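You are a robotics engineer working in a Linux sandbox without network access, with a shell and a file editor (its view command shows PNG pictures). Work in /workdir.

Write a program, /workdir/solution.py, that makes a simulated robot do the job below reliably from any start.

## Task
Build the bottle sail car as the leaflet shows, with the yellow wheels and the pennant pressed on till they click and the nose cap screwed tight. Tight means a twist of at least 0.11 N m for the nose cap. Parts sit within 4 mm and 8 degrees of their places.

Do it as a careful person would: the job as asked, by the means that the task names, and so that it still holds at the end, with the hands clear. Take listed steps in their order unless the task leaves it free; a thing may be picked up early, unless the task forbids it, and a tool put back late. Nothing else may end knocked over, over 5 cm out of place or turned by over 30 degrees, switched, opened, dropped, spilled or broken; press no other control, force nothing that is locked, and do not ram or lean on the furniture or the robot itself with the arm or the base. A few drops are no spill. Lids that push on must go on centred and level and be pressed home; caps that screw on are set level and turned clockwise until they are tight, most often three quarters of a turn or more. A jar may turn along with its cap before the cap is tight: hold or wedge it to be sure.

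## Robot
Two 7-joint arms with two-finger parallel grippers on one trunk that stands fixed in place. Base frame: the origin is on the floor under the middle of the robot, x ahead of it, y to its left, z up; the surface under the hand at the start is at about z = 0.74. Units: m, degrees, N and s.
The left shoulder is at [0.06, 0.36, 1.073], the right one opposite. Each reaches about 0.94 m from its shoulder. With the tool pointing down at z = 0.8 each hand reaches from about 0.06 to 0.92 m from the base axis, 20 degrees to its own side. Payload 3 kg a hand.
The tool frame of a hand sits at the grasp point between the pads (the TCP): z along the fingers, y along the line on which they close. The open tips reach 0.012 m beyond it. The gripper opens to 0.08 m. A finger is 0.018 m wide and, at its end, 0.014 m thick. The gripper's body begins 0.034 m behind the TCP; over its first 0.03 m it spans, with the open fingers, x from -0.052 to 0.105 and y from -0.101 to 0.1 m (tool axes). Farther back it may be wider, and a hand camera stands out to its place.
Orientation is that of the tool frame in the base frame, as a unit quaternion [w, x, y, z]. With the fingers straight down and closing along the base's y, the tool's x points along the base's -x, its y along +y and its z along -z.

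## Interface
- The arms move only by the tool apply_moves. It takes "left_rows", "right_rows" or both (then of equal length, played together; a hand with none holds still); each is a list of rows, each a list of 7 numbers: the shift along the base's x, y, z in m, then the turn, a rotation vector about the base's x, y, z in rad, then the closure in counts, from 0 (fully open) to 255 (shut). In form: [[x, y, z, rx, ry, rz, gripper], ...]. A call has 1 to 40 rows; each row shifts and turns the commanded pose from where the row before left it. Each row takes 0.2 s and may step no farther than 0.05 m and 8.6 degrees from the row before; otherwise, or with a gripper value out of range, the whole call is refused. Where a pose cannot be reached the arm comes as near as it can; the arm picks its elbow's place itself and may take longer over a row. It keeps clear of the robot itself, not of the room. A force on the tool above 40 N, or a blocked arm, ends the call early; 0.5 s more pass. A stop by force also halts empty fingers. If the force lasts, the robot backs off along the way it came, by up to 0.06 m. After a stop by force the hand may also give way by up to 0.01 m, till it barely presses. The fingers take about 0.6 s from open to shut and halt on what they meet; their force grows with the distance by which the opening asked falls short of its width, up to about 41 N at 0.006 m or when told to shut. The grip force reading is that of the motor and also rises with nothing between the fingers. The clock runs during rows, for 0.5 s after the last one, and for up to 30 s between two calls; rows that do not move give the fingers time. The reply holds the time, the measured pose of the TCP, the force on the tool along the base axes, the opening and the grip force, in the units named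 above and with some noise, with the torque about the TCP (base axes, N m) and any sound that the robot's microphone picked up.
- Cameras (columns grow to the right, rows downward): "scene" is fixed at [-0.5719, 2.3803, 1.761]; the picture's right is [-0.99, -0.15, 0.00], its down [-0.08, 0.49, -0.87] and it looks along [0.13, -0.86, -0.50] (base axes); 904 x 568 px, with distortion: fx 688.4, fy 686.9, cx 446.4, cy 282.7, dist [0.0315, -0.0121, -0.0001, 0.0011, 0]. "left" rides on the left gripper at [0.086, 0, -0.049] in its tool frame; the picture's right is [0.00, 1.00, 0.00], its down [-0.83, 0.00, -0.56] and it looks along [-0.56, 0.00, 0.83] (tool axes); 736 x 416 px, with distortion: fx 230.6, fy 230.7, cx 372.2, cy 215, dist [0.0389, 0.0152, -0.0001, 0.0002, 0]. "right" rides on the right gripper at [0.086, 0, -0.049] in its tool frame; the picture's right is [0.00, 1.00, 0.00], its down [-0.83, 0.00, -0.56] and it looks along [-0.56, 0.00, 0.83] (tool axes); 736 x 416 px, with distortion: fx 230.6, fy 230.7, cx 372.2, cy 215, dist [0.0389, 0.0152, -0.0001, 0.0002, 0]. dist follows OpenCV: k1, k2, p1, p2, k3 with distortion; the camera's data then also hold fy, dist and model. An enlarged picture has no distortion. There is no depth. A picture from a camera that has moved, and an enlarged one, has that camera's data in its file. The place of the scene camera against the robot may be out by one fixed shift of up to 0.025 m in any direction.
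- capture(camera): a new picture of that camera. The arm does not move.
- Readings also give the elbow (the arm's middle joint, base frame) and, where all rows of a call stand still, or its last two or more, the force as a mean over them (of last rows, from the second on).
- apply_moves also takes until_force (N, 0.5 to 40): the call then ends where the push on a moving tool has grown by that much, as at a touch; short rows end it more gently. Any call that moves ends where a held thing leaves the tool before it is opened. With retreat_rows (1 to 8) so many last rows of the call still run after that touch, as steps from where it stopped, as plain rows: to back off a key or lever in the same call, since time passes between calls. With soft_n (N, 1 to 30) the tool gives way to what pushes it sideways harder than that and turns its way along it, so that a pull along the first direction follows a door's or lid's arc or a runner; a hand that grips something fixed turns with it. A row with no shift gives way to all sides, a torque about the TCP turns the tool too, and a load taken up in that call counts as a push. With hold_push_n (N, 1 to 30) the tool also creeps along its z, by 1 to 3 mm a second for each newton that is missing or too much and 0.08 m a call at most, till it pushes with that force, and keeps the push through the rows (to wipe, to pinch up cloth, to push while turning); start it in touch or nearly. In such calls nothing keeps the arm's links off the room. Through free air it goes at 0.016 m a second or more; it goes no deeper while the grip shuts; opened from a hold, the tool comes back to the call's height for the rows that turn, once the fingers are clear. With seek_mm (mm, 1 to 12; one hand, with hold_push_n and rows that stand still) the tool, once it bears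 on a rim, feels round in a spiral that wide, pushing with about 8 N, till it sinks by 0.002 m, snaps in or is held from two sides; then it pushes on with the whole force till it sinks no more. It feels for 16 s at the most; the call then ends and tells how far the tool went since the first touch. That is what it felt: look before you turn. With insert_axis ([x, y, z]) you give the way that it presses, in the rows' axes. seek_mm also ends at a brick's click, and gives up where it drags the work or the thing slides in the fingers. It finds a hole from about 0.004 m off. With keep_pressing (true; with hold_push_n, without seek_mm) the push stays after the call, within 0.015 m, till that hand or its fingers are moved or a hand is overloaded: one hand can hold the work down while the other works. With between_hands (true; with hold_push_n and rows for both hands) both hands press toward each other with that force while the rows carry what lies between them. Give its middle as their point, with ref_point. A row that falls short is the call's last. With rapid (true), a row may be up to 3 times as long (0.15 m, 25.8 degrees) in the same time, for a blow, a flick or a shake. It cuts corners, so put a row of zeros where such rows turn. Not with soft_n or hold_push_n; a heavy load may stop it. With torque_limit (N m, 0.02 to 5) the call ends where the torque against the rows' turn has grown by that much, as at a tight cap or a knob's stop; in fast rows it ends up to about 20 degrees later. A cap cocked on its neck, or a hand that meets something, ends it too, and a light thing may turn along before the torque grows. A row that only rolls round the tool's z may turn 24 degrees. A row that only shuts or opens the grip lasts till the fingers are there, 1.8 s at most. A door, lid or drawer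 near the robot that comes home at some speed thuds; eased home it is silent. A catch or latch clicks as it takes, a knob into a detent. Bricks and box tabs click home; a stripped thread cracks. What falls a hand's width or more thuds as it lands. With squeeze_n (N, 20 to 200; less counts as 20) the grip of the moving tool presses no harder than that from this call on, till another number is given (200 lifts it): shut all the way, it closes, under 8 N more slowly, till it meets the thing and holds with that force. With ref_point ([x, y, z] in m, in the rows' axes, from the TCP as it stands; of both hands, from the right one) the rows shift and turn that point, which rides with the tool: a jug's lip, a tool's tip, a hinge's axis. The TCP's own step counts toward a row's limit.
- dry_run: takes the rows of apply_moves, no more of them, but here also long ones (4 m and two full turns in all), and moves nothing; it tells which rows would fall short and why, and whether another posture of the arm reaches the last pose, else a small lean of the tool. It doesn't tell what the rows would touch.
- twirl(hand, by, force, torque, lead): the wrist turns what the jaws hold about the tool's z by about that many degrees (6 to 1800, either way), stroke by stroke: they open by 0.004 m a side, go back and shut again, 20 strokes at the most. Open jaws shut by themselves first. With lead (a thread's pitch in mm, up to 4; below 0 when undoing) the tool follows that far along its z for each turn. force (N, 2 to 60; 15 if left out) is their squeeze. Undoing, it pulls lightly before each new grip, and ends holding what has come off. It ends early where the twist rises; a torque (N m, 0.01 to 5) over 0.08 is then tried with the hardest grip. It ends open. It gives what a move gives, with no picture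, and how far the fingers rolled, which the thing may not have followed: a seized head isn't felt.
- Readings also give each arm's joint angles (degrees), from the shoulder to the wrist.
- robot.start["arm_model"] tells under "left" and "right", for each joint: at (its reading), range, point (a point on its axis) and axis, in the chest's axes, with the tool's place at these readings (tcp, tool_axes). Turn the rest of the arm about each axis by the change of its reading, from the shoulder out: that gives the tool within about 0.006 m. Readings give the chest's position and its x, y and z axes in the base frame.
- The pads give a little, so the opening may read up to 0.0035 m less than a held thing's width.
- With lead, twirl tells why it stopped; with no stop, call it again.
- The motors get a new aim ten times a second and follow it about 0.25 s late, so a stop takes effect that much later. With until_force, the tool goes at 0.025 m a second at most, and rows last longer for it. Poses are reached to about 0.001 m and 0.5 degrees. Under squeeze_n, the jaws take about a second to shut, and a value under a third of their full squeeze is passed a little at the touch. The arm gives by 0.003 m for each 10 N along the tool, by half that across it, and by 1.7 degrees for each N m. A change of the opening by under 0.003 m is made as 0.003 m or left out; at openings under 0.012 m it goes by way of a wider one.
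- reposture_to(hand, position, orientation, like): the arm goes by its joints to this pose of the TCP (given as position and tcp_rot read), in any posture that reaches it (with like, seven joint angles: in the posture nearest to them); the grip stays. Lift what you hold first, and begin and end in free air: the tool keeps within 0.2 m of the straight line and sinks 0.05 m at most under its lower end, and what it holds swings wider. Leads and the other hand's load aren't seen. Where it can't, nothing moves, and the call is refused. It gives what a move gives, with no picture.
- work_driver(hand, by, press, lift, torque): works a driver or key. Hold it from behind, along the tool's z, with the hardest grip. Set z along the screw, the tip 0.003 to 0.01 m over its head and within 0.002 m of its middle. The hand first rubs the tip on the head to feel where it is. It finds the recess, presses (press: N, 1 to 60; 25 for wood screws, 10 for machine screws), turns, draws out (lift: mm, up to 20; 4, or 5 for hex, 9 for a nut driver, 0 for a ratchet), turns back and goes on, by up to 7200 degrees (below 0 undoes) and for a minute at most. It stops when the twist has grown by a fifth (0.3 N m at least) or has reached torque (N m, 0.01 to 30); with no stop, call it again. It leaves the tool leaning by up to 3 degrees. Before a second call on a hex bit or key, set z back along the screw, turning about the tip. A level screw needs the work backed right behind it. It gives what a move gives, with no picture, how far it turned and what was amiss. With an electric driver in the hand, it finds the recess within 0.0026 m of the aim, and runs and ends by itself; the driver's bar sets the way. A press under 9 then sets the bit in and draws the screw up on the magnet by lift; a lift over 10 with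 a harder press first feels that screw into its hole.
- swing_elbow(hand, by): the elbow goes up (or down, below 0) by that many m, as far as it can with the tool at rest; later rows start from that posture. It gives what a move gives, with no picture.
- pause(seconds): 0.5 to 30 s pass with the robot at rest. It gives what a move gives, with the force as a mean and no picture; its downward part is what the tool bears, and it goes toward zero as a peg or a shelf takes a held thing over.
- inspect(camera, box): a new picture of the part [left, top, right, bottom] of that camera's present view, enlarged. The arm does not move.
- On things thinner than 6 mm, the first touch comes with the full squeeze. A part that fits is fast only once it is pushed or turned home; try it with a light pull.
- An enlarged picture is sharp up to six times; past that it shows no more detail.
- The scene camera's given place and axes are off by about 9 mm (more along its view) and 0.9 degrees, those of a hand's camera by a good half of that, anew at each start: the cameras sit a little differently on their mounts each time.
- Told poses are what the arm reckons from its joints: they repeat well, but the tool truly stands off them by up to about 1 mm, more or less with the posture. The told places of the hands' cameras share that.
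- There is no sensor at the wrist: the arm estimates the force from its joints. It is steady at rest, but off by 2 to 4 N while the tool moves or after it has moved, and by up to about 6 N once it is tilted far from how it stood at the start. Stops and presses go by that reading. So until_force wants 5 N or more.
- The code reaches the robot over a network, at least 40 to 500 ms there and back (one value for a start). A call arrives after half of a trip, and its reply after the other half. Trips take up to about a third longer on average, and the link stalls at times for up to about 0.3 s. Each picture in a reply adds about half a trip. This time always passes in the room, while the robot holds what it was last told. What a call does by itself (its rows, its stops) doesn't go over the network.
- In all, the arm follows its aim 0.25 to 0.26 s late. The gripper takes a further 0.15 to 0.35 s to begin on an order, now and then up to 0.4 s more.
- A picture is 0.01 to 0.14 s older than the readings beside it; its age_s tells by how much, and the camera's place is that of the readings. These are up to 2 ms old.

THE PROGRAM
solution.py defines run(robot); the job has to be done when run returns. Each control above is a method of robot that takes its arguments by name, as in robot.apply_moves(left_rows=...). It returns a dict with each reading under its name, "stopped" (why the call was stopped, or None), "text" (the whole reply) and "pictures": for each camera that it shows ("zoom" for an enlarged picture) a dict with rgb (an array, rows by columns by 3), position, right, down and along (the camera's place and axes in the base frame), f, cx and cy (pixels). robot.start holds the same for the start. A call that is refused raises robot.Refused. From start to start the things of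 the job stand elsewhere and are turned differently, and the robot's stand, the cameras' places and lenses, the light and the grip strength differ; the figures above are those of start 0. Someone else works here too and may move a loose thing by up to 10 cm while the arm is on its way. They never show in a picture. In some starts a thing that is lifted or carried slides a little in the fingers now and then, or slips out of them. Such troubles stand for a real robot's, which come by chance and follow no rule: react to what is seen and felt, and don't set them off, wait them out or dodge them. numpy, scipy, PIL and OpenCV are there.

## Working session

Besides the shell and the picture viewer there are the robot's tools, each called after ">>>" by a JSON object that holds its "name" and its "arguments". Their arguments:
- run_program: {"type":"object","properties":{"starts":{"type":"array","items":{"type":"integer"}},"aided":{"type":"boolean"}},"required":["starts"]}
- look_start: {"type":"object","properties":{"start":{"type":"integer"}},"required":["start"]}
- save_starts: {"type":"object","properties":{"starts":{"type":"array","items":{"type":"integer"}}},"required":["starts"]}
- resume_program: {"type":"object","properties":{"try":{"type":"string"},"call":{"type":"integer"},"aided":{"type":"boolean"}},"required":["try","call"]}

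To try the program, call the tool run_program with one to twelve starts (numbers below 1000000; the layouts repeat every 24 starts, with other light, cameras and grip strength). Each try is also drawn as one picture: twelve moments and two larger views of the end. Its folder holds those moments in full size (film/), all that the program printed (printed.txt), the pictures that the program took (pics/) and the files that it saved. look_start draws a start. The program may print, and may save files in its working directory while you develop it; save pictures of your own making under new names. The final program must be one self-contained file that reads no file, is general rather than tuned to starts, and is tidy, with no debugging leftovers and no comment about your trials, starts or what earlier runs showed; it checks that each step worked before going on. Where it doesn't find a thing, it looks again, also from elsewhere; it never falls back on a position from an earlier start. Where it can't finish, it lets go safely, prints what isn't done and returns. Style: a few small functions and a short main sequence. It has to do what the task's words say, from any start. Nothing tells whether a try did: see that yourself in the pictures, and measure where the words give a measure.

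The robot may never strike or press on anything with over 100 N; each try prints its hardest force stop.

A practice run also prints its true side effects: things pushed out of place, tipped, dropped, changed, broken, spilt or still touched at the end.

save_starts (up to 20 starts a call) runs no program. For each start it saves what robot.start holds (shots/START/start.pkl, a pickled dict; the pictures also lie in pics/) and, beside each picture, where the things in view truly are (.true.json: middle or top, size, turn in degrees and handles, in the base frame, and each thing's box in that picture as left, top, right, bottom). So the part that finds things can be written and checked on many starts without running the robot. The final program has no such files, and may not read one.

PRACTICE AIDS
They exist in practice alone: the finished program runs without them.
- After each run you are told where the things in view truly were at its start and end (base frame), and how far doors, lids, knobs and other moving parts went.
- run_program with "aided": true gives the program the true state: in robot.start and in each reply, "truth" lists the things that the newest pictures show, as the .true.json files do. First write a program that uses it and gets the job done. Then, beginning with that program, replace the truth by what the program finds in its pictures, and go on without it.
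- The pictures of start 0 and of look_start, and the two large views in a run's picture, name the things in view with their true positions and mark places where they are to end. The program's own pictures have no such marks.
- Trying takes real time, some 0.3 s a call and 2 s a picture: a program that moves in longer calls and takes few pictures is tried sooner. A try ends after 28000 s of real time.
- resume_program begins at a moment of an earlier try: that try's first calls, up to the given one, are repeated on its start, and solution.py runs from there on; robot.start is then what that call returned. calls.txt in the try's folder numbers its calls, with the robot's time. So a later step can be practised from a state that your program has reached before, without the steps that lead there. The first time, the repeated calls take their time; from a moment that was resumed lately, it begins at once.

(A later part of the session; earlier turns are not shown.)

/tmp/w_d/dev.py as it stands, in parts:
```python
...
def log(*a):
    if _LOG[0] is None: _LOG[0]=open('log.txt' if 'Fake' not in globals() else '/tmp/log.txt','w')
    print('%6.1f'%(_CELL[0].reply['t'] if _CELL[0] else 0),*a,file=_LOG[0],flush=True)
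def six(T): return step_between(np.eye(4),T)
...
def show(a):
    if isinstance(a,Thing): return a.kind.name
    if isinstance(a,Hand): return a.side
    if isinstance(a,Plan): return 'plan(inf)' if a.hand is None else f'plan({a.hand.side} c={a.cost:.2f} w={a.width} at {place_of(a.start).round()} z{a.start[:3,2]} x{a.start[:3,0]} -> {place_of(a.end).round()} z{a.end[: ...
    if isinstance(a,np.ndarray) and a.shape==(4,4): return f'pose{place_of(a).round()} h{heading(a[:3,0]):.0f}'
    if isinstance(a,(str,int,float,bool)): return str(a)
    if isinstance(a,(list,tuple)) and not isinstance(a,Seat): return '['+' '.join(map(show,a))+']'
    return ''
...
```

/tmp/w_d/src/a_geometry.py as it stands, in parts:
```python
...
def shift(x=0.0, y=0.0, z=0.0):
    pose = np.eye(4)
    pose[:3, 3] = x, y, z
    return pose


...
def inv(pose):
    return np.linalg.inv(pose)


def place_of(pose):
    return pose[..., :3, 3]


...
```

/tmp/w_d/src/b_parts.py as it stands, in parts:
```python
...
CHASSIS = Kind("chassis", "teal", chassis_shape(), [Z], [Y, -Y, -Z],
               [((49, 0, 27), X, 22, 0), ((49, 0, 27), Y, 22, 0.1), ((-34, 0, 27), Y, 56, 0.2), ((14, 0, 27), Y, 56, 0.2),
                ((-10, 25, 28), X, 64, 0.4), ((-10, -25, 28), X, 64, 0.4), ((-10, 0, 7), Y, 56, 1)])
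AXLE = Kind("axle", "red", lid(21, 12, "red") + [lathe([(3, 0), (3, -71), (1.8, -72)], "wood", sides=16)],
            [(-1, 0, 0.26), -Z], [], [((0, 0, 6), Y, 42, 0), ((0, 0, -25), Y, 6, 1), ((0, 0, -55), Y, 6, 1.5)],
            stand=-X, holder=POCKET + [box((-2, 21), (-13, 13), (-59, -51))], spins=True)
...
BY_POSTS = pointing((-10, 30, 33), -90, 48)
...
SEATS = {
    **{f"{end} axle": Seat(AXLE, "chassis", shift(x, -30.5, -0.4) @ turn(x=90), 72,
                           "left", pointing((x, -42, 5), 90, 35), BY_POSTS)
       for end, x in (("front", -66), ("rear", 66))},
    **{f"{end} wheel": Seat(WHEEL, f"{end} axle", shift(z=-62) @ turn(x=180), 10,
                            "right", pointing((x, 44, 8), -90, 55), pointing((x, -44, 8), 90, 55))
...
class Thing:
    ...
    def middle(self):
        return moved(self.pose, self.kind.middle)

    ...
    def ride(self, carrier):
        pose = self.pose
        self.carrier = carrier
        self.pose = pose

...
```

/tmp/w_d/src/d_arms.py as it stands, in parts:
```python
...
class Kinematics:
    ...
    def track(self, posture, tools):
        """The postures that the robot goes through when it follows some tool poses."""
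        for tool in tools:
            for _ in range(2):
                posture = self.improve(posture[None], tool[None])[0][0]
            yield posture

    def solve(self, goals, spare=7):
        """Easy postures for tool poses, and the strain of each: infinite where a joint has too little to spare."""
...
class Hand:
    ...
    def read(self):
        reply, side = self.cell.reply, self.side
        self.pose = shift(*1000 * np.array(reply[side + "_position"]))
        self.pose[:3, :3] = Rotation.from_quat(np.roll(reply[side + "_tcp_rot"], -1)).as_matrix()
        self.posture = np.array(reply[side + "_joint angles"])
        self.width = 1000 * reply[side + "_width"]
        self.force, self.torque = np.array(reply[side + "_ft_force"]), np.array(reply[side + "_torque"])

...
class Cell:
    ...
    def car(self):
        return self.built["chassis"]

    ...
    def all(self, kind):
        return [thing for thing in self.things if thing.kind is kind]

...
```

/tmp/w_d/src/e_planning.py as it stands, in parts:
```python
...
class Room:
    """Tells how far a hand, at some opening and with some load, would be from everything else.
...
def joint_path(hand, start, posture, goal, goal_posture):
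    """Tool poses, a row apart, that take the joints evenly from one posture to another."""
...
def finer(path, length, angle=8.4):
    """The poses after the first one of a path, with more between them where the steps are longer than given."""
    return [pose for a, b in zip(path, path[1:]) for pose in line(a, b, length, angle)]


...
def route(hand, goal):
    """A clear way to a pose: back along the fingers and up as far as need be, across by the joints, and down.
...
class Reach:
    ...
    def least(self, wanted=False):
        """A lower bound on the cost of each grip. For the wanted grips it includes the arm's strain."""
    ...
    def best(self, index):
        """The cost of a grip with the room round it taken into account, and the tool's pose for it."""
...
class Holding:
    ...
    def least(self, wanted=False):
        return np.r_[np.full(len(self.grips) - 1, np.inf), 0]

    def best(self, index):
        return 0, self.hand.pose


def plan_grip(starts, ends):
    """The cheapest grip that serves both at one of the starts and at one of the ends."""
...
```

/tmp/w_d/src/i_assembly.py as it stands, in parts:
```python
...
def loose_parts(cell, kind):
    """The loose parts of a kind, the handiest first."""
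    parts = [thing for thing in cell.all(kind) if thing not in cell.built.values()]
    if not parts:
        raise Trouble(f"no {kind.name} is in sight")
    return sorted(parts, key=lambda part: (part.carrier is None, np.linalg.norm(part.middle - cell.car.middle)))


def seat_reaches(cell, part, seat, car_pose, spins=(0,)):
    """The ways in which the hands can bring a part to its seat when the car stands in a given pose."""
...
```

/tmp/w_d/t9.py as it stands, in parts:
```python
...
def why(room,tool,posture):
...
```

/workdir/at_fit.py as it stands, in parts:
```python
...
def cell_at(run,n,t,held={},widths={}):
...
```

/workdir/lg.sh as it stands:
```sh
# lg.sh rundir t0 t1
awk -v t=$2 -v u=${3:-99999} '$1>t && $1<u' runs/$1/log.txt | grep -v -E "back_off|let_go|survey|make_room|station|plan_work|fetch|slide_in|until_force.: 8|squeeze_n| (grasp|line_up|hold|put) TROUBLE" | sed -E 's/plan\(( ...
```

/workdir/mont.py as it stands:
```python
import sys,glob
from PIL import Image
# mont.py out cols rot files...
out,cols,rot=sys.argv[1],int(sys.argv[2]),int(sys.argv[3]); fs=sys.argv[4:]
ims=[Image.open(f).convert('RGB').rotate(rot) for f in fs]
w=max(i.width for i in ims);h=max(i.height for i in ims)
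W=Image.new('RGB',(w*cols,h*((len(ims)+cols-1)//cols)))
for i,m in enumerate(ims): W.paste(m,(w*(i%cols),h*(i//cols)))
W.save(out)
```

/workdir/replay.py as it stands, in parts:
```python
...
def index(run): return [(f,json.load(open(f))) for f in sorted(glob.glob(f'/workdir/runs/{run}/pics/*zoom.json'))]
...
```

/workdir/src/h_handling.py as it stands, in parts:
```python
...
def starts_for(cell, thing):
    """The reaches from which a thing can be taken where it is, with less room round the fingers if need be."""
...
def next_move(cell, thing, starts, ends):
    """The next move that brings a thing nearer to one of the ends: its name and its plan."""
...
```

```bash
cd /workdir && tail -n +1 /tmp/w_d/out/{12,13,14,15,17,19,2,3,4,5,6,7,8,9}.txt 2>/dev/null | grep -v "slipped\|- DROP\|^==>\|^$\|plan_meeting\|lower " | uniq | cut -c1-190 | head -70
```

```text
== layout 12
   CLASH right floor -2 fin/1 3 |all -2 -2.0 t=646 in ['take', 'take', 'grasp', 'grasp']
   CLASH right floor -2 fin/1 3 |all -2 -2.0 t=647 in ['grasp', 'grasp', 'pinch', 'set_jaws']
The sail car is built.
   built 10 sim 991 s, calls 375, cpu 212 s swings 5
== layout 13
   CLASH left otherhand/0[ -7. -32.   9.][ -4. -32.   2.] -2 chassis/0 -0 |all -2 -1.5 t=117 in ['take', 'take', 'let_go', 'set_jaws']
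The sail car is built.
   built 10 sim 1010 s, calls 386, cpu 185 s swings 3
== layout 14
    - nudge  pennant
    - nudge TROUBLE the pennant can't be reached
the pennant can't be reached; backing off
   CLASH right floor -4 parts board/1 2 |all -4 -4.4 t=1060 in ['take', 'take', 'grasp', 'grasp']
The sail car is built.
   built 10 sim 1196 s, calls 458, cpu 182 s swings 6
== layout 15
   fake: near limit right [ 18.4  82.5   4.   30.   34.2 107.8  51.4] t 132
   CLASH right armthing -14 sail/7 8 |all -14 -14.3 t=502 in ['prepare', 'take', 'take', 'let_go']
   CLASH right armthing -14 sail/7 8 |all -14 -14.3 t=509 in ['take', 'park', 'travel', 'travel']
   CLASH right otherhand/6[107.   5. -50.][104.  -5. -43.] -3 chassis/0 2 |all -3 -3.3 t=575 in ['<genexpr>', 'fit_wheel', 'press_on']
   CLASH right otherhand/6[107.   5. -50.][104.  -5. -43.] -3 yellow wheel/0 -0 |all -3 -3.3 t=576 in ['press_on', 'leave', 'let_go', 'set_jaws']
   CLASH right otherhand/6[107.   8. -47.][110.  -8. -43.] -3 chassis/0 2 |all -3 -3.3 t=577 in ['fit_wheel', 'press_on', 'leave', 'let_go']
   CLASH left armthing -5 balls(5, 11) 1 |all -5 -4.6 t=1010 in ['<genexpr>', 'fit_from_above', 'slide_in']
   CLASH left armthing -5 sail/0 -1 |all -5 -4.6 t=1011 in ['fit_from_above', 'leave', 'let_go', 'set_jaws']
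   CLASH left armthing -2 balls(5, 11) 4 |all -2 -1.9 t=1013 in ['<genexpr>', 'fit_from_above', 'leave', 'let_go']
The sail car is built.
   built 10 sim 1169 s, calls 444, cpu 269 s swings 3
== layout 17
The sail car is built.
   built 10 sim 1007 s, calls 378, cpu 231 s swings 3
== layout 19
   fake: near limit right [ -48.5   97.3   76.8  115.1    6.1   23.4 -108.2] t 785
    - nudge  fin
    - nudge TROUBLE the fin can't be reached
the fin can't be reached; backing off
    - nudge  fin
    - nudge TROUBLE the fin can't be reached
the fin can't be reached; backing off
    - nudge  fin
    - nudge TROUBLE the fin can't be reached
the fin can't be reached; backing off
    - nudge  fin
    - nudge TROUBLE the fin can't be reached
the fin can't be reached; backing off
    - nudge  fin
    - nudge TROUBLE the fin can't be reached
the fin can't be reached; backing off
    - nudge  fin
    - nudge TROUBLE the fin can't be reached
the fin can't be reached; backing off
    - nudge  fin
    - nudge TROUBLE the fin can't be reached
the fin can't be reached; backing off
    - nudge  fin
    - nudge TROUBLE the fin can't be reached
the fin can't be reached; backing off
    - nudge  fin
    - nudge TROUBLE the fin can't be reached
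the fin can't be reached; backing off
Not done: fin, mast, sail, pennant, the last check
   built 6 sim 1382 s, calls 540, cpu 768 s swings 7
== layout 2
the yellow wheel has slid too far in the fingers; backing off
    - plan_rest  yellow wheel
   CLASH right otherhand/6[107.   8. -48.][110.  -8. -43.] -3 chassis/0 2 |all -3 -3.3 t=744 in ['<genexpr>', 'fit_wheel', 'press_on']
   CLASH right otherhand/6[107.   8. -48.][110.  -8. -43.] -3 yellow wheel/0 -1 |all -3 -3.3 t=745 in ['press_on', 'leave', 'let_go', 'set_jaws']
    - nudge  pennant
    - nudge TROUBLE the pennant can't be reached
the pennant can't be reached; backing off
```

```bash
cd /workdir && r=runs/032_start162; python mont.py /tmp/m.png 2 0 $r/fit104.jpg $r/fit105.jpg $r/fit108.jpg $r/fit109.jpg; for s in 160 161 162; do awk '{print $4}' runs/032_start$s/calls.txt | sort | uniq -c | sort -rn | head -5 | tr '\n' ' '; echo; done; ls -la --time-style=full-iso runs/032_start160/{fit001.jpg,fit050.jpg,fit100.jpg,log.txt,calls.txt} 2>&1 | cut -c30-
```

```text
    412 apply_moves     270 inspect     115 dry_run       2 swing_elbow 
    386 apply_moves     291 inspect     112 dry_run 
    391 apply_moves     311 inspect     131 dry_run       4 swing_elbow 
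tart160/fit001.jpg': No such file or directory
09 1970-01-01 00:00:00.000000000 +0000 runs/032_start160/calls.txt
36 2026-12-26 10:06:57.718743247 +0000 runs/032_start160/fit050.jpg
04 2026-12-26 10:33:31.180616224 +0000 runs/032_start160/fit100.jpg
29 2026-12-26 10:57:48.123042900 +0000 runs/032_start160/log.txt
```

View /tmp/m.png

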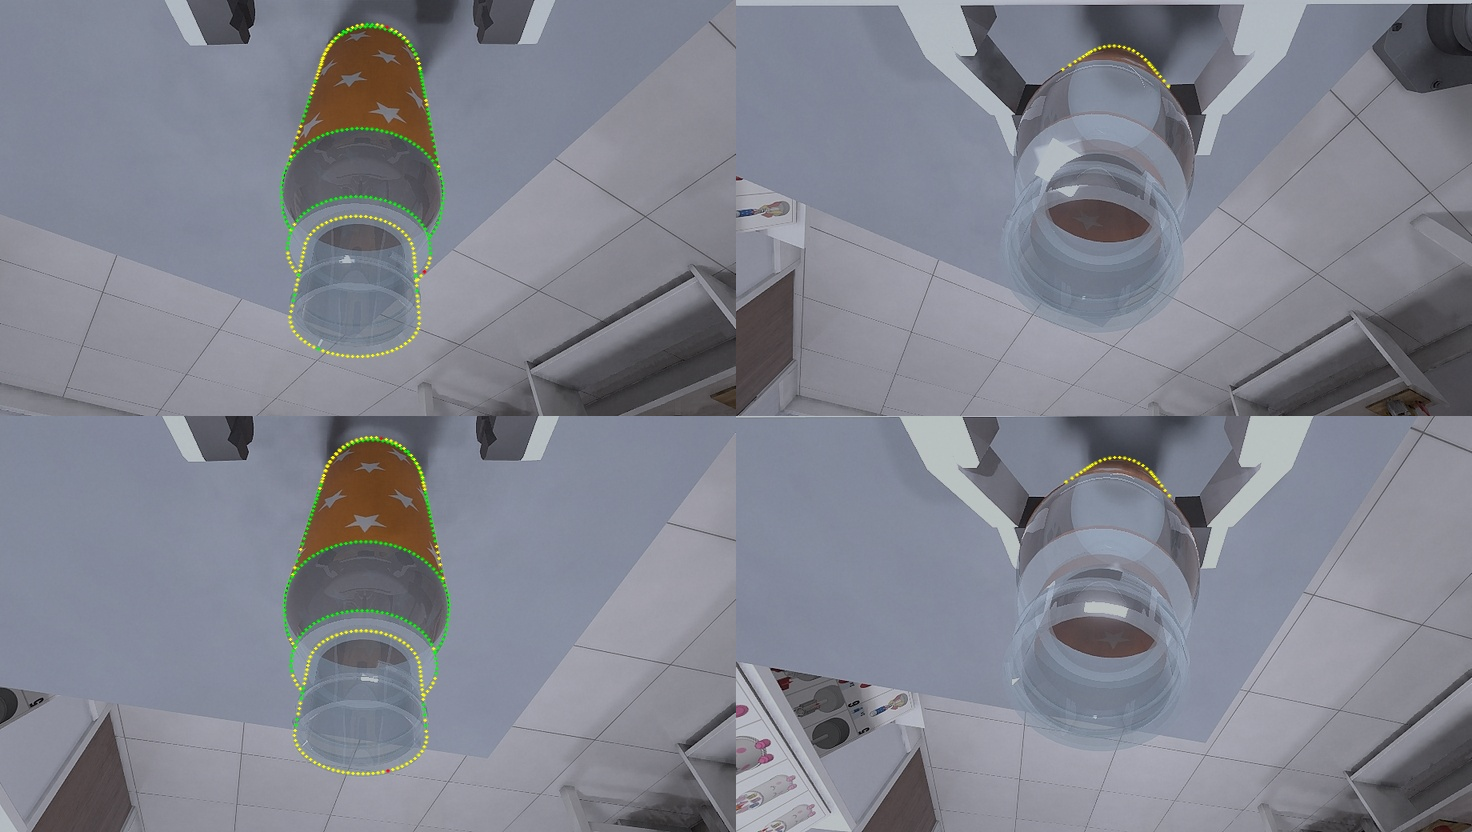

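```bash
cd /workdir && grep -E "fit#(50|100) " runs/032_start160/log.txt | cut -c1-20; python - <<'EOF'
import collections,re
for s in (160,161):
    d=collections.Counter(); p=0
    for l in open(f'runs/032_start{s}/calls.txt'):
        a=l.split(); 
        try: t=float(a[1])
        except: continue
        d[a[3]]+=t-p; p=t
    cpu=sum(float(x) for x in re.findall(r'\(?(\d+\.\d)s\)?',open(f'runs/032_start{s}/log.txt').read()))
    print(s,{k:round(v) for k,v in d.items()},'logged cpu',round(cpu))
EOF
./lg.sh 032_start160 365 790 | grep -v "^ *[0-9.]* l \|^ *[0-9.]* r " | cut -c1-150 | head -90
```

```text
 588.0   fit#50 (0.5
1378.3   fit#100 (2.
160 {'dry_run': 243, 'apply_moves': 1520, 'inspect': 234, 'swing_elbow': 3} logged cpu 418
161 {'dry_run': 236, 'apply_moves': 1423, 'inspect': 346} logged cpu 433
 365.7 SAVED front_axle t=365.70
 365.7 -> [pose[640. 160. 761.] h180 [bottle]]
 365.7 grasp plan(right w26 [501. 121. 866.] z[-0.1 0.5 -0.9]) bottle
 393.6 fit#36 bottle 0.89/97 d=[0.6 0.1 0.1 0.2 0.2 2.7]
 402.8 fit#37 bottle 0.84/90 d=[-0. 2.5 -4.2 -0.1 -0.3 -0. ]
 402.8 put plan(right w26 [501. 121. 866.] z[-0.1 0.5 -0.9]) bottle
 413.4 fit#38 bottle 0.87/95 d=[ 0. 0.5 -0.3 -0. 0.2 -0.1]
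 420.6 fit#39 bottle 0.88/97 d=[ 2.2 -0. 0.2 0.3 0.6 0.4]
 420.6 plan_regrip chassis [ ] []
 420.6 -> plan(left w22 [612. 96. 773.] z[ 0. -0. -1.])
 420.6 grasp plan(left w22 [612. 96. 773.] z[ 0. -0. -1.]) chassis
 447.9 fit#40 chassis 1.00/82 d=[ 1. -0.1 0.3 0.1 -0. -0.2]
 456.4 fit#41 chassis 0.93/29 d=[ 1. 0.2 0.3 -0.2 -0. 0.3]
 456.4 put plan(left w22 [612. 96. 773.] z[ 0. -0. -1.]) chassis
 463.4 fit#42 chassis 0.86/376 d=[ 0.4 0.5 -0.4 0.1 -0.1 -0.1]
 471.2 fit#43 chassis 1.00/82 d=[-0.5 0.1 -0.1 -0. 0.1 0.1]
 471.2 grasp plan(right w64 [644. 38. 781.] z[-0.3 0.6 -0.8]) chassis
 488.6 fit#44 chassis 1.00/159 d=[-2.2 0.8 -0.2 -0.3 0. 0.2]
 498.2 fit#45 chassis 0.99/140 d=[-0.4 -0.1 -0.1 0.1 0.1 0. ]
 504.9 plan_regrip axle [] []
 504.9 -> plan(left w42 [533. 442. 776.] z[ 0.5 -0.3 -0.8])
 504.9 grasp plan(left w42 [533. 442. 776.] z[ 0.5 -0.3 -0.8]) axle
 541.6 fit#46 axle 0.99/130 d=[-0.1 -0.2 -0.3 0.1 0.6 -0.9]
 550.8 fit#47 axle 0.89/151 d=[ 0.2 1.2 -0.1 0.8 0.9 0.1]
 550.8 put plan(left w42 [533. 442. 776.] z[ 0.5 -0.3 -0.8]) axle
 550.8 TROUBLE the left hand did not arrive: there is no clear way
 550.8 recover 
 550.8 lower right
 565.2 set_aside left
 565.2 fit#48 axle 0.91/148 d=[-0.1 -0.2 0.2 0.2 0. 0. ]
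 565.2 plan_rest axle [] 
 565.2 -> plan(left w42 [533. 442. 819.] z[ 0.5 -0.3 -0.8])
 565.2 put plan(left w42 [533. 442. 819.] z[ 0.5 -0.3 -0.8]) axle
 580.4 fit#49 axle 0.93/148 d=[ 1.2 0.4 -0.3 -0.1 -0.4 -0.3]
 588.0 fit#50 axle 0.98/167 d=[ 0. 1.9 -0.1 -0. -0.5 0.6]
 588.0 SAVED front_axle t=588.00
 596.4 swing from [ 23.6 -39.9 -26.6 153.5 -16.7 54.4 -9.8] [ 439.4 380. 1079.4]
 597.8 SWING {'hand': 'left', 'by': 0.014748329467993471} [ 13. -37.3 -16.7 153.8 -8. 52.9 -16.7] sag 5 [ 439.5 379.8 1079.3] t: 597.8 | left_position
 606.8 -> [pose[640. 160. 761.] h-180 []]
 606.8 study chassis
 636.7 recognise#51 teal [668. 160. 754.] -> ('chassis', [641.0, 159.0, 760.0], [-0.0, -0.0, 1.0], -180, '') 6.9s
 636.7 grasp plan(right w64 [651. 128. 780.] z[-0. 0.6 -0.8]) chassis
 661.1 fit#52 chassis 0.99/160 d=[-1.1 1.2 1.1 -0.3 0. 0.1]
 670.1 fit#53 chassis 0.99/140 d=[-0.5 0.4 -0.2 0.4 0.2 -0. ]
 675.2 grasp plan(left w42 [542. 516. 776.] z[ 0.5 -0.3 -0.8]) axle
 685.9 fit#54 axle 0.80/59 d=[ 2.4 0.7 -0.3 -0.1 -0.1 -0.2]
 695.1 fit#55 axle 0.72/76 d=[ 0.4 0.4 2.1 0.4 1.4 -0.9]
 695.1 line_up plan(left w42 [542. 516. 776.] z[ 0.5 -0.3 -0.8]) axle 
 706.7 fit#56 axle 0.97/86 d=[ 0.6 0.6 -0.7 -0.8 -0.3 0.2] chassis 1.00/124 d=[ 0.9 -2.5 0.7 -0.4 0. -0.4]
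 712.7 fit#57 axle 0.90/107 d=[-0.3 0.2 0. 0.3 -0.1 0. ] chassis 0.99/121 d=[-0.3 0.1 -0.1 0. 0.1 0. ]
 719.3 fit#58 axle 0.89/114 d=[ 0.3 0.2 0. 0.2 -0.2 0.1] chassis 1.00/125 d=[ 0.2 -0.1 0.1 0.1 -0. -0. ]
 719.3 stands 65.16109636527129 0.9062140702206705
 727.5 fit#59 axle 0.94/206 d=[ 0. -0. -0.4 0.9 -1.3 0. ] chassis 0.99/163 d=[ 0. 0.2 0.1 -0.1 0. 0.2]
 727.5 stands -0.6226522036962983 0.1760344533814343
 735.2 grasp plan(left w42 [745. 647. 761.] z[-0.3 -0. -1. ]) axle
 737.5 TROUBLE the left hand did not arrive: there is no clear way
 737.5 recover 
 737.5 lower right
 743.5 SAVED rear_axle t=743.50
 758.0 GONE chassis
 758.0 recognise#60 teal [624. 179. 780.] -> ('chassis', [641.0, 160.0, 768.0], [-0.11, -0.0, 0.99], 179, 'vague') 5.7s
 758.0 -> [pose[642. 160. 761.] h179 []]
 758.0 study chassis
```

```bash
cd /workdir && grep -E "^ *(504.9|550.8|735.2|737.5)" runs/032_start160/log.txt | cut -c1-260 | grep -E "plan\(|DRY"; cat > /tmp/d1.py <<'EOF'
exec(open('at_fit.py').read())
def trace_route(h,goal):
    room=Room(h,h.width,h.other,h.load); q,st=h.arm.solve(goal)
    print('from',place_of(h.pose).round(),h.posture.round(),why(room,h.pose,h.posture)); print('to',place_of(goal).round(),q[0].round(),st,why(room,goal,q[0]))
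    at=Room.at; last=[]
    def spy(s,t,p):
        g=at(s,t,p); last[:]=[(t,p,g)]; return g
    Room.at=spy
    ends=np.array([h.pose,goal]); Room.at=at
    for height,back in itertools.product((0,80,230),(0,50)):
        backs=ends@shift(z=-back); lifts=(backs[:,2,3].min()+height-backs[:,2,3]).clip(0); tops=[shift(z=l)@p for l,p in zip(lifts,backs)]
        (easy,),(strain,)=h.arm.solve(tops[1],spare=3)
        posture=list(h.arm.track(h.posture,finer([ends[0],backs[0],tops[0]],30)))[-1]
        path=finer([ends[0],backs[0],tops[0]],30)+joint_path(h,tops[0],posture,tops[1],easy)+finer([tops[1],backs[1],goal],30)
        Q=list(h.arm.track(h.posture,path)); G=[room.at(t,p) for t,p in zip(path,Q)]; i=int(np.argmin(G))
        print(height,back,'strain %.1f'%strain,i,len(G),place_of(path[i]).round(),why(room,path[i],Q[i]))
    print('route',route(h,goal) is not None)
cell=cell_at('032_start160',59,737.5,dict(right=CHASSIS),dict(left=60,right=63)); h=cell.left
axle=[a for a in cell.all(AXLE) if a.middle[1]>400][0]; near=[a for a in cell.all(AXLE) if a is not axle][0]; near.ride(cell.car); cell.built['front axle']=near
ends=seat_reaches(cell,axle,SEATS['rear axle'],cell.car.pose); name,plan=next_move(cell,axle,starts_for(cell,axle),ends); print(name,show(plan))
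trace_route(h,plan.start@shift(z=-45))
print([(t.kind.name,t.middle.round().tolist()) for t in cell.things if t.middle[1]>250], cell.table_half, six(cell.table))
EOF
OMP_NUM_THREADS=1 python /tmp/d1.py
```

```text
 504.9   -> plan(left c=6.45 w=42 at [533. 442. 776.] z[ 0.5 -0.3 -0.8] x[-0.9 -0.  -0.5] -> [483.  93. 770.] z[ 0.2 -0.1 -1. ] x[-0.8  0.5 -0.3]) (46.4s)
 504.9 grasp plan(left c=6.45 w=42 at [533. 442. 776.] z[ 0.5 -0.3 -0.8] x[-0.9 -0.  -0.5] -> [483.  93. 770.] z[ 0.2 -0.1 -1. ] x[-0.8  0.5 -0.3]) axle
 550.8 put plan(left c=6.45 w=42 at [533. 442. 776.] z[ 0.5 -0.3 -0.8] x[-0.9 -0.  -0.5] -> [483.  93. 770.] z[ 0.2 -0.1 -1. ] x[-0.8  0.5 -0.3]) axle
 735.2 grasp plan(left c=1.43 w=42 at [745. 647. 761.] z[-0.3 -0.  -1. ] x[-1.  -0.   0.3] -> [575. 193. 776.] z[ 0.  -0.5 -0.9] x[ 0.  -0.9  0.5]) axle
straight plan(left c=1.42 w=42 at [745. 647. 761.] z[-0.3 -0.  -1. ] x[-1.  -0.   0.3] -> [575. 194. 776.] z[-0.  -0.5 -0.9] x[-0.  -0.9  0.5])
from [706. 221. 820.] [  1.  40.   6. 102.  43.  44.  63.] chassis/1 17 axle/0 21 |all 17
to [756. 647. 805.] [-21.  78.   0.  30.  -6.  87. -20.] [inf] axle/1 17 floor 51 |all 17
0 0 strain inf 14 19 [775. 598. 803.] axle/1 11 floor 47 |all 11
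0 50 strain inf 20 21 [756. 647. 805.] axle/1 17 floor 51 |all 17
80 0 strain inf 21 23 [756. 647. 805.] axle/1 17 floor 51 |all 17
80 50 strain inf 24 25 [756. 647. 805.] axle/1 17 floor 51 |all 17
230 0 strain inf 31 33 [756. 647. 805.] axle/1 17 floor 51 |all 17
230 50 strain inf 33 34 [756. 647. 805.] axle/1 17 floor 51 |all 17
route False
[('axle holder', [572.0, 510.0, 760.0]), ('yellow wheel', [695.0, 422.0, 770.0]), ('axle holder', [563.0, 436.0, 760.0]), ('yellow wheel', [705.0, 495.0, 769.0]), ('axle', [710.0, 647.0, 752.0]), ('cap', [905.0, 426.0, 746.0]), ('yellow wheel holder', [695.0, 422.0, 752.0]), ('yellow wheel holder', [705.0, 495.0, 751.0]), ('parts board', [625.0, 428.0, 744.0])] 730.0 [442.  90.   0.   0.   0.   0.]
```

```bash
cd /workdir && python - <<'EOF'
s=open('/tmp/d1.py').read(); i=s.index("cell=cell_at"); open('tr.py','w').write(s[:i])
EOF
cat > /tmp/d2.py <<'EOF'
exec(open('tr.py').read())
cell=cell_at('032_start160',45,504.9,dict(right=CHASSIS),dict(left=80,right=63)); h=cell.left
print(six(cell.car.pose), six(inv(cell.car.pose)@cell.right.pose), six(BY_POSTS))
for axle in loose_parts(cell,AXLE):
    t=time.time(); ends=seat_reaches(cell,axle,SEATS['front axle'],cell.car.pose); st=starts_for(cell,axle)
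    print(axle.middle.round(),show(plan_grip(st,ends)),'\n   ends',show(plan_grip(ends,ends)),'\n   starts',show(plan_grip(st,st)),st[0].opening,time.time()-t)
    for i,g in enumerate(st[0].grips):
        if np.isfinite(ends[0].least(True)[i]) and np.isfinite(st[0].least(True)[i]):
            a,b=st[0].best(i)[0],ends[0].best(i)[0]
            if np.isfinite(a) or np.isfinite(b): print('   ',i,six(g.tool),'%.1f %.1f'%(a,b))
EOF
OMP_NUM_THREADS=1 python /tmp/d2.py | cut -c1-200 | head -60
```

```text
[ 618.1   60.5  789.2   -0.4   -0.1 -149.7] [ -62.2  -43.7   20.5   71.6 -124.    25.3] [-10.   30.   33.   98.9 -98.9  44. ]
[572. 435. 770.] plan(inf) 
   ends plan(inf) 
   starts plan(left c=0.03 w=42 at [536. 439. 770.] z[-0.2  0.  -1. ] x[-1.   0.1  0.2] -> [536. 439. 770.] z[-0.2  0.  -1. ] x[-1.   0.1  0.2]) 18 0.5451257228851318
[582. 509. 770.] plan(inf) 
   ends plan(inf) 
   starts plan(left c=0.03 w=42 at [546. 514. 770.] z[-0.2  0.  -1. ] x[-1.   0.1  0.2] -> [546. 514. 770.] z[-0.2  0.  -1. ] x[-1.   0.1  0.2]) 18 0.33141565322875977
    50 [ -6.9   0.   10.    0.  120.    0. ] 1.7 inf
    53 [ -9.1   0.    4.3   0.  120.    0. ] 1.2 inf
    55 [ -8.7   0.   11.    0.  120.    0. ] 1.1 inf
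```

```bash
cd /workdir && sed -i "s/cell=cell_at('032_start160',45,504.9,dict(right=CHASSIS),dict(left=80,right=63)); h=cell.left/cell=cell_at('032_start160',46,504.9,dict(right=CHASSIS),dict(left=80,right=63)); h=cell.left/" /tmp/d2.py; OMP_NUM_THREADS=1 python /tmp/d2.py | cut -c1-200 | head -50
```

```text
[ 639.6  159.8  775.2    0.1   -0.2 -179.8] [ -10.2   30.3   34.1  104.  -104.2   37.5] [-10.   30.   33.   98.9 -98.9  44. ]
[572. 435. 770.] plan(inf) 
   ends plan(left c=0.87 w=42 at [705. 200. 775.] z[ 0.  -0.5 -0.9] x[ 0.  -0.9  0.5] -> [705. 200. 775.] z[ 0.  -0.5 -0.9] x[ 0.  -0.9  0.5]) 
   starts plan(left c=0.03 w=42 at [536. 439. 770.] z[-0.2  0.  -1. ] x[-1.   0.1  0.2] -> [536. 439. 770.] z[-0.2  0.  -1. ] x[-1.   0.1  0.2]) 18 1.139430046081543
    42 [ -7.5   0.    8.7   0.  110.    0. ] 1.3 inf
    45 [ -8.6   0.    2.8   0.  110.    0. ] 0.9 inf
    47 [ -9.4   0.    9.4   0.  110.    0. ] 1.0 inf
    55 [ -8.7   0.   11.    0.  120.    0. ] inf 0.8
[582. 509. 770.] plan(left c=2.73 w=42 at [542. 516. 776.] z[ 0.5 -0.3 -0.8] x[0.9 0.  0.5] -> [705. 201. 782.] z[ 0.  -0.5 -0.9] x[ 0.  -0.9  0.5]) 
   ends plan(left c=0.87 w=42 at [705. 200. 775.] z[ 0.  -0.5 -0.9] x[ 0.  -0.9  0.5] -> [705. 200. 775.] z[ 0.  -0.5 -0.9] x[ 0.  -0.9  0.5]) 
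   starts plan(left c=0.03 w=42 at [546. 514. 770.] z[-0.2  0.  -1. ] x[-1.   0.1  0.2] -> [546. 514. 770.] z[-0.2  0.  -1. ] x[-1.   0.1  0.2]) 18 0.683769702911377
    42 [ -7.5   0.    8.7   0.  110.    0. ] 1.2 inf
    45 [ -8.6   0.    2.8   0.  110.    0. ] 1.0 inf
    47 [ -9.4   0.    9.4   0.  110.    0. ] 0.9 inf
    48 [  0.   0.   6.   0. 120.   0.] inf 0.8
    49 [ -3.5   0.    8.    0.  120.    0. ] inf 0.8
    50 [ -6.9   0.   10.    0.  120.    0. ] 1.7 0.8
    52 [ -0.2   0.    9.6   0.  120.    0. ] inf 0.3
    53 [ -9.1   0.    4.3   0.  120.    0. ] 1.2 inf
    54 [ -3.1   0.   14.7   0.  120.    0. ] inf 0.3
    55 [ -8.7   0.   11.    0.  120.    0. ] 1.1 0.8
```

```bash
cd /workdir && ./lg.sh 032_start161 0 760 | grep -v "^ *[0-9.]* l \|^ *[0-9.]* r " | sed 's/array//g' | cut -c1-135 | head -90
```

```text
 27.0 recognise#1 wood [599. 372. 780.] -> ('parts board', [653.0, 360.0, 745.0], [-0.0, 0.0, 1.0], 102, '') 0.8s
 27.0 recognise#2 wood [ 624. -308. 780.] -> ('parts board', [681.0, -285.0, 744.0], [-0.0, 0.0, 1.0], 98, '') 0.9s
 27.0 recognise#3 teal [650. 102. 780.] -> ('chassis', [674.0, 68.0, 763.0], [0.0, -0.01, 1.0], -121, '') 6.1s
 27.0 calibrate left [400 380 360 340] [55 70]
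 46.4 fit#4 chassis 0.99/166 d=[4.1 1.9 0. 0. 0. 0. ]
 55.7 fit#5 chassis 0.98/330 d=[ 4.3 2.8 0. 0. -0. 0.4]
 73.5 fit#6 chassis 0.97/445 d=[-0.6 -0.6 0. -0. 0. 0.4]
 83.7 fit#7 chassis 0.94/572 d=[ 0. -0. 0. -0. 0. -0.]
 92.8 calibrate right [400 380 360 340] [55 70]
 98.8 fit#8 chassis 0.89/373 d=[ 4.7 -0.1 0. -0. 0. -0.6]
 108.1 fit#9 chassis 0.88/708 d=[-6.9 0.4 0. -0. 0. 0.2]
 124.6 fit#10 chassis 0.92/444 d=[ 0.4 -0.5 -0. -0. 0. 0.3]
 135.3 fit#11 chassis 0.93/615 d=[ 0. -0.1 -0. -0. 0. 0. ]
 145.7 look_round 
 170.3 recognise#12 wood [601. 375. 780.] -> ('parts board', [653.0, 362.0, 744.0], [-0.0, 0.0, 1.0], 103, 'vague') 0.9s
 170.3 recognise#13 wood [ 618. -302. 780.] -> ('parts board', [675.0, -277.0, 744.0], [-0.0, 0.0, 1.0], 98, '') 1.0s
 170.3 recognise#14 teal [656. 107. 780.] -> ('chassis', [682.0, 71.0, 762.0], [0.0, -0.0, 1.0], -120, '') 5.8s
 170.3 recognise#15 orange [777. -59. 780.] -> ('bottle', [791.0, -72.0, 802.0], [-0.0, -0.0, 1.0], 0, '') 3.3s
 170.3 recognise#16 pink [ 708. -240. 780.] -> ('sail', [729.0, -230.0, 794.0], [-0.03, -0.0, 1.0], -82, '') 4.5s
 170.3 recognise#17 red [546. 416. 780.] -> ('axle', [585.0, 424.0, 770.0], [-1.0, -0.0, 0.0], -168, '') 8.7s
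 170.3 recognise#18 red [562. 345. 780.] -> ('axle', [602.0, 350.0, 770.0], [-1.0, 0.0, 0.0], -142, '') 9.5s
 170.3 recognise#19 red [758. 750. 780.] -> None 0.8s
 170.3 recognise#20 red [680. 760. 780.] -> None 0.6s
 170.3 recognise#21 red [766. 776. 780.] -> None 0.7s
 170.3 recognise#22 red [ 800. -340. 780.] -> ('mast', [761.0, -345.0, 836.0], [0.02, -0.0, 1.0], -7, '') 4.0s
 170.3 recognise#23 yellow [ 626. -346. 780.] -> ('fin', [629.0, -342.0, 773.0], [0.0, -0.02, 1.0], -83, '') 7.4s
 170.3 recognise#24 yellow [707. 454. 780.] -> ('yellow wheel', [706.0, 453.0, 770.0], [-1.0, -0.0, 0.0], -51, '') 2.8s
 170.3 recognise#25 yellow [723. 384. 780.] -> ('yellow wheel', [722.0, 379.0, 770.0], [-1.0, 0.0, 0.0], 43, '') 3.1s
 170.3 recognise#26 blue [458. 348. 780.] -> ('cap', [469.0, 342.0, 747.0], [-0.0, -0.01, 1.0], 1, '') 4.7s
 170.3 recognise#27 purple [474. 54. 780.] -> ('pennant', [485.0, 110.0, 746.0], [-0.2, 0.98, -0.0], 132, '') 4.7s
 170.3 calibrate left [320 300 280 170 150] [30 45 65]
 261.0 fit#28 chassis 0.99/164 d=[ 1.9 0.4 0. -0. 0. -0. ]
 270.5 fit#29 chassis 0.98/324 d=[-1.4 0.6 0. -0. 0. -0.5]
 285.2 fit#30 chassis 0.94/451 d=[-0.3 -0.4 0. -0. 0. 0.8]
 296.8 fit#31 chassis 0.70/606 d=[ 0. -0.1 0. -0. 0. 0.3]
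 296.8 calibrate TROUBLE the chassis is not where it was
 296.8 TROUBLE the chassis is not where it was
 296.8 recover 
 296.8 look_round 
 325.9 recognise#32 wood [601. 375. 780.] -> ('parts board', [657.0, 363.0, 744.0], [0.0, 0.0, 1.0], 103, 'vague') 1.0s
 325.9 recognise#33 wood [ 618. -302. 780.] -> ('parts board', [675.0, -277.0, 744.0], [-0.0, 0.0, 1.0], 98, '') 1.0s
 325.9 recognise#34 teal [641. 54. 780.] -> ('chassis', [664.0, 13.0, 762.0], [0.0, -0.0, 1.0], -119, '') 6.4s
 325.9 calibrate left [400 380 360 340] [55 70]
 345.7 fit#35 chassis 0.99/166 d=[ 1.4 -0.3 0. 0. 0. -0. ]
 354.1 fit#36 chassis 0.96/334 d=[-0.6 0.7 0. -0. 0. -0.1]
 370.2 fit#37 chassis 0.97/470 d=[-1. -0.2 0. -0. 0. 0.2]
 376.1 fit#38 chassis 0.97/602 d=[ 0. -0. 0. -0. 0. -0.1]
 385.5 calibrate right [400 380 360 340] [55 70]
 390.9 fit#39 chassis 0.86/414 d=[ 0.6 0.5 0. -0. 0. -0. ]
 399.1 fit#40 chassis 0.91/321 d=[-2.2 0.3 -0. -0. 0. -0.4]
 415.2 fit#41 chassis 0.93/483 d=[ 0.1 -0.9 0. -0. 0. 0.4]
 421.5 fit#42 chassis 0.95/645 d=[-0. 0. 0. -0. 0. -0.]
 431.1 look_round 
 455.5 recognise#43 wood [601. 375. 780.] -> ('parts board', [653.0, 362.0, 744.0], [-0.0, 0.0, 1.0], 103, '') 0.6s
 455.5 recognise#44 wood [ 618. -301. 780.] -> ('parts board', [675.0, -278.0, 744.0], [-0.0, 0.0, 1.0], 98, '') 0.9s
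 455.5 recognise#45 teal [640. 53. 780.] -> ('chassis', [663.0, 12.0, 762.0], [0.0, -0.0, 1.0], -120, '') 4.6s
 455.5 recognise#46 orange [778. -63. 780.] -> ('bottle', [790.0, -73.0, 802.0], [-0.0, -0.0, 1.0], 1, '') 3.6s
 455.5 recognise#47 pink [ 708. -241. 780.] -> ('sail', [729.0, -230.0, 794.0], [-0.03, -0.0, 1.0], -82, '') 4.5s
 455.5 recognise#48 red [546. 416. 780.] -> ('axle', [585.0, 424.0, 770.0], [-1.0, 0.0, 0.0], -160, '') 9.4s
 455.5 recognise#49 red [562. 345. 780.] -> ('axle', [602.0, 350.0, 770.0], [-1.0, 0.0, 0.0], -141, '') 9.2s
 455.5 recognise#50 red [758. 749. 780.] -> None 10.1s
 455.5 recognise#51 red [766. 774. 780.] -> None 9.7s
 455.5 recognise#52 red [680. 759. 780.] -> None 0.7s
 455.5 recognise#53 red [701. 757. 780.] -> None 7.5s
 455.5 recognise#54 red [ 800. -340. 780.] -> ('mast', [761.0, -345.0, 836.0], [0.01, -0.01, 1.0], -1, '') 4.8s
 455.5 recognise#55 yellow [ 626. -346. 780.] -> ('fin', [628.0, -342.0, 774.0], [0.0, -0.02, 1.0], -83, '') 7.7s
 455.5 recognise#56 yellow [707. 455. 780.] -> ('yellow wheel', [705.0, 452.0, 770.0], [-1.0, -0.0, -0.0], -137, '') 3.7s
 455.5 recognise#57 yellow [722. 384. 780.] -> ('yellow wheel', [722.0, 379.0, 770.0], [-1.0, 0.0, 0.0], 72, '') 3.6s
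 455.5 recognise#58 blue [458. 348. 780.] -> ('cap', [469.0, 342.0, 747.0], [-0.0, -0.01, 1.0], 1, '') 4.5s
 455.5 recognise#59 purple [474. 54. 780.] -> ('pennant', [485.0, 110.0, 746.0], [-0.2, 0.98, -0.0], 132, '') 4.8s
 455.5 calibrate left [320 300 280 170 150] [30 45 65]
 576.5 fit#60 chassis 0.98/163 d=[ 2.8 0.9 0. -0. 0. -0.2]
 586.2 fit#61 chassis 0.98/322 d=[-0.7 0.9 0. -0. 0. -0.4]
 598.7 fit#62 chassis 0.94/449 d=[-0.5 -0.5 0. -0. 0. 1. ]
 609.9 fit#63 chassis 0.96/604 d=[-0. -0. 0. -0. 0. -0.2]
 620.6 fit#64 chassis 0.92/764 d=[ 0.2 0.3 0. -0. 0. -0.3]
 633.5 calibrate right [320 300 280 170 150] [30 45 65]
 639.7 fit#65 chassis 0.86/466 d=[ 0.2 0.2 0. -0. 0. 0.1]
 648.9 fit#66 chassis 0.92/325 d=[-2. -0.5 0. -0. 0. -0. ]
 663.2 fit#67 chassis 0.94/484 d=[ 0. -0. 0. -0. 0. 0.2]
 674.1 fit#68 chassis 0.95/610 d=[ 0. -0. -0. -0. 0. -0.]
 686.3 fit#69 chassis 0.96/770 d=[ 0. 0. -0. -0. 0. -0.]
 700.3 SAVED front_axle t=700.30
 700.3 -> [pose[640. 80. 761.] h180 [bottle]]
 700.3 grasp plan(right w26 [789. -73. 864.] z[ 0.1 0.1 -1. ]) bottle
 728.6 fit#70 bottle 0.84/86 d=[-2.3 0.5 0.1 -0.2 0. 1. ]
 738.4 fit#71 bottle 0.86/79 d=[ 2.2 3.5 -5.2 0.3 -0.6 0.4]
 738.4 put plan(right w26 [786. -72. 906.] z[ 0.1 0.1 -1. ]) bottle
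 750.1 fit#72 bottle 0.86/84 d=[-0.1 -0.1 -0.9 -0.1 0.2 -0.3]
 758.0 fit#73 bottle 0.87/86 d=[-2.9 -1.2 -0.1 -0.2 -0.3 -1.3]
```

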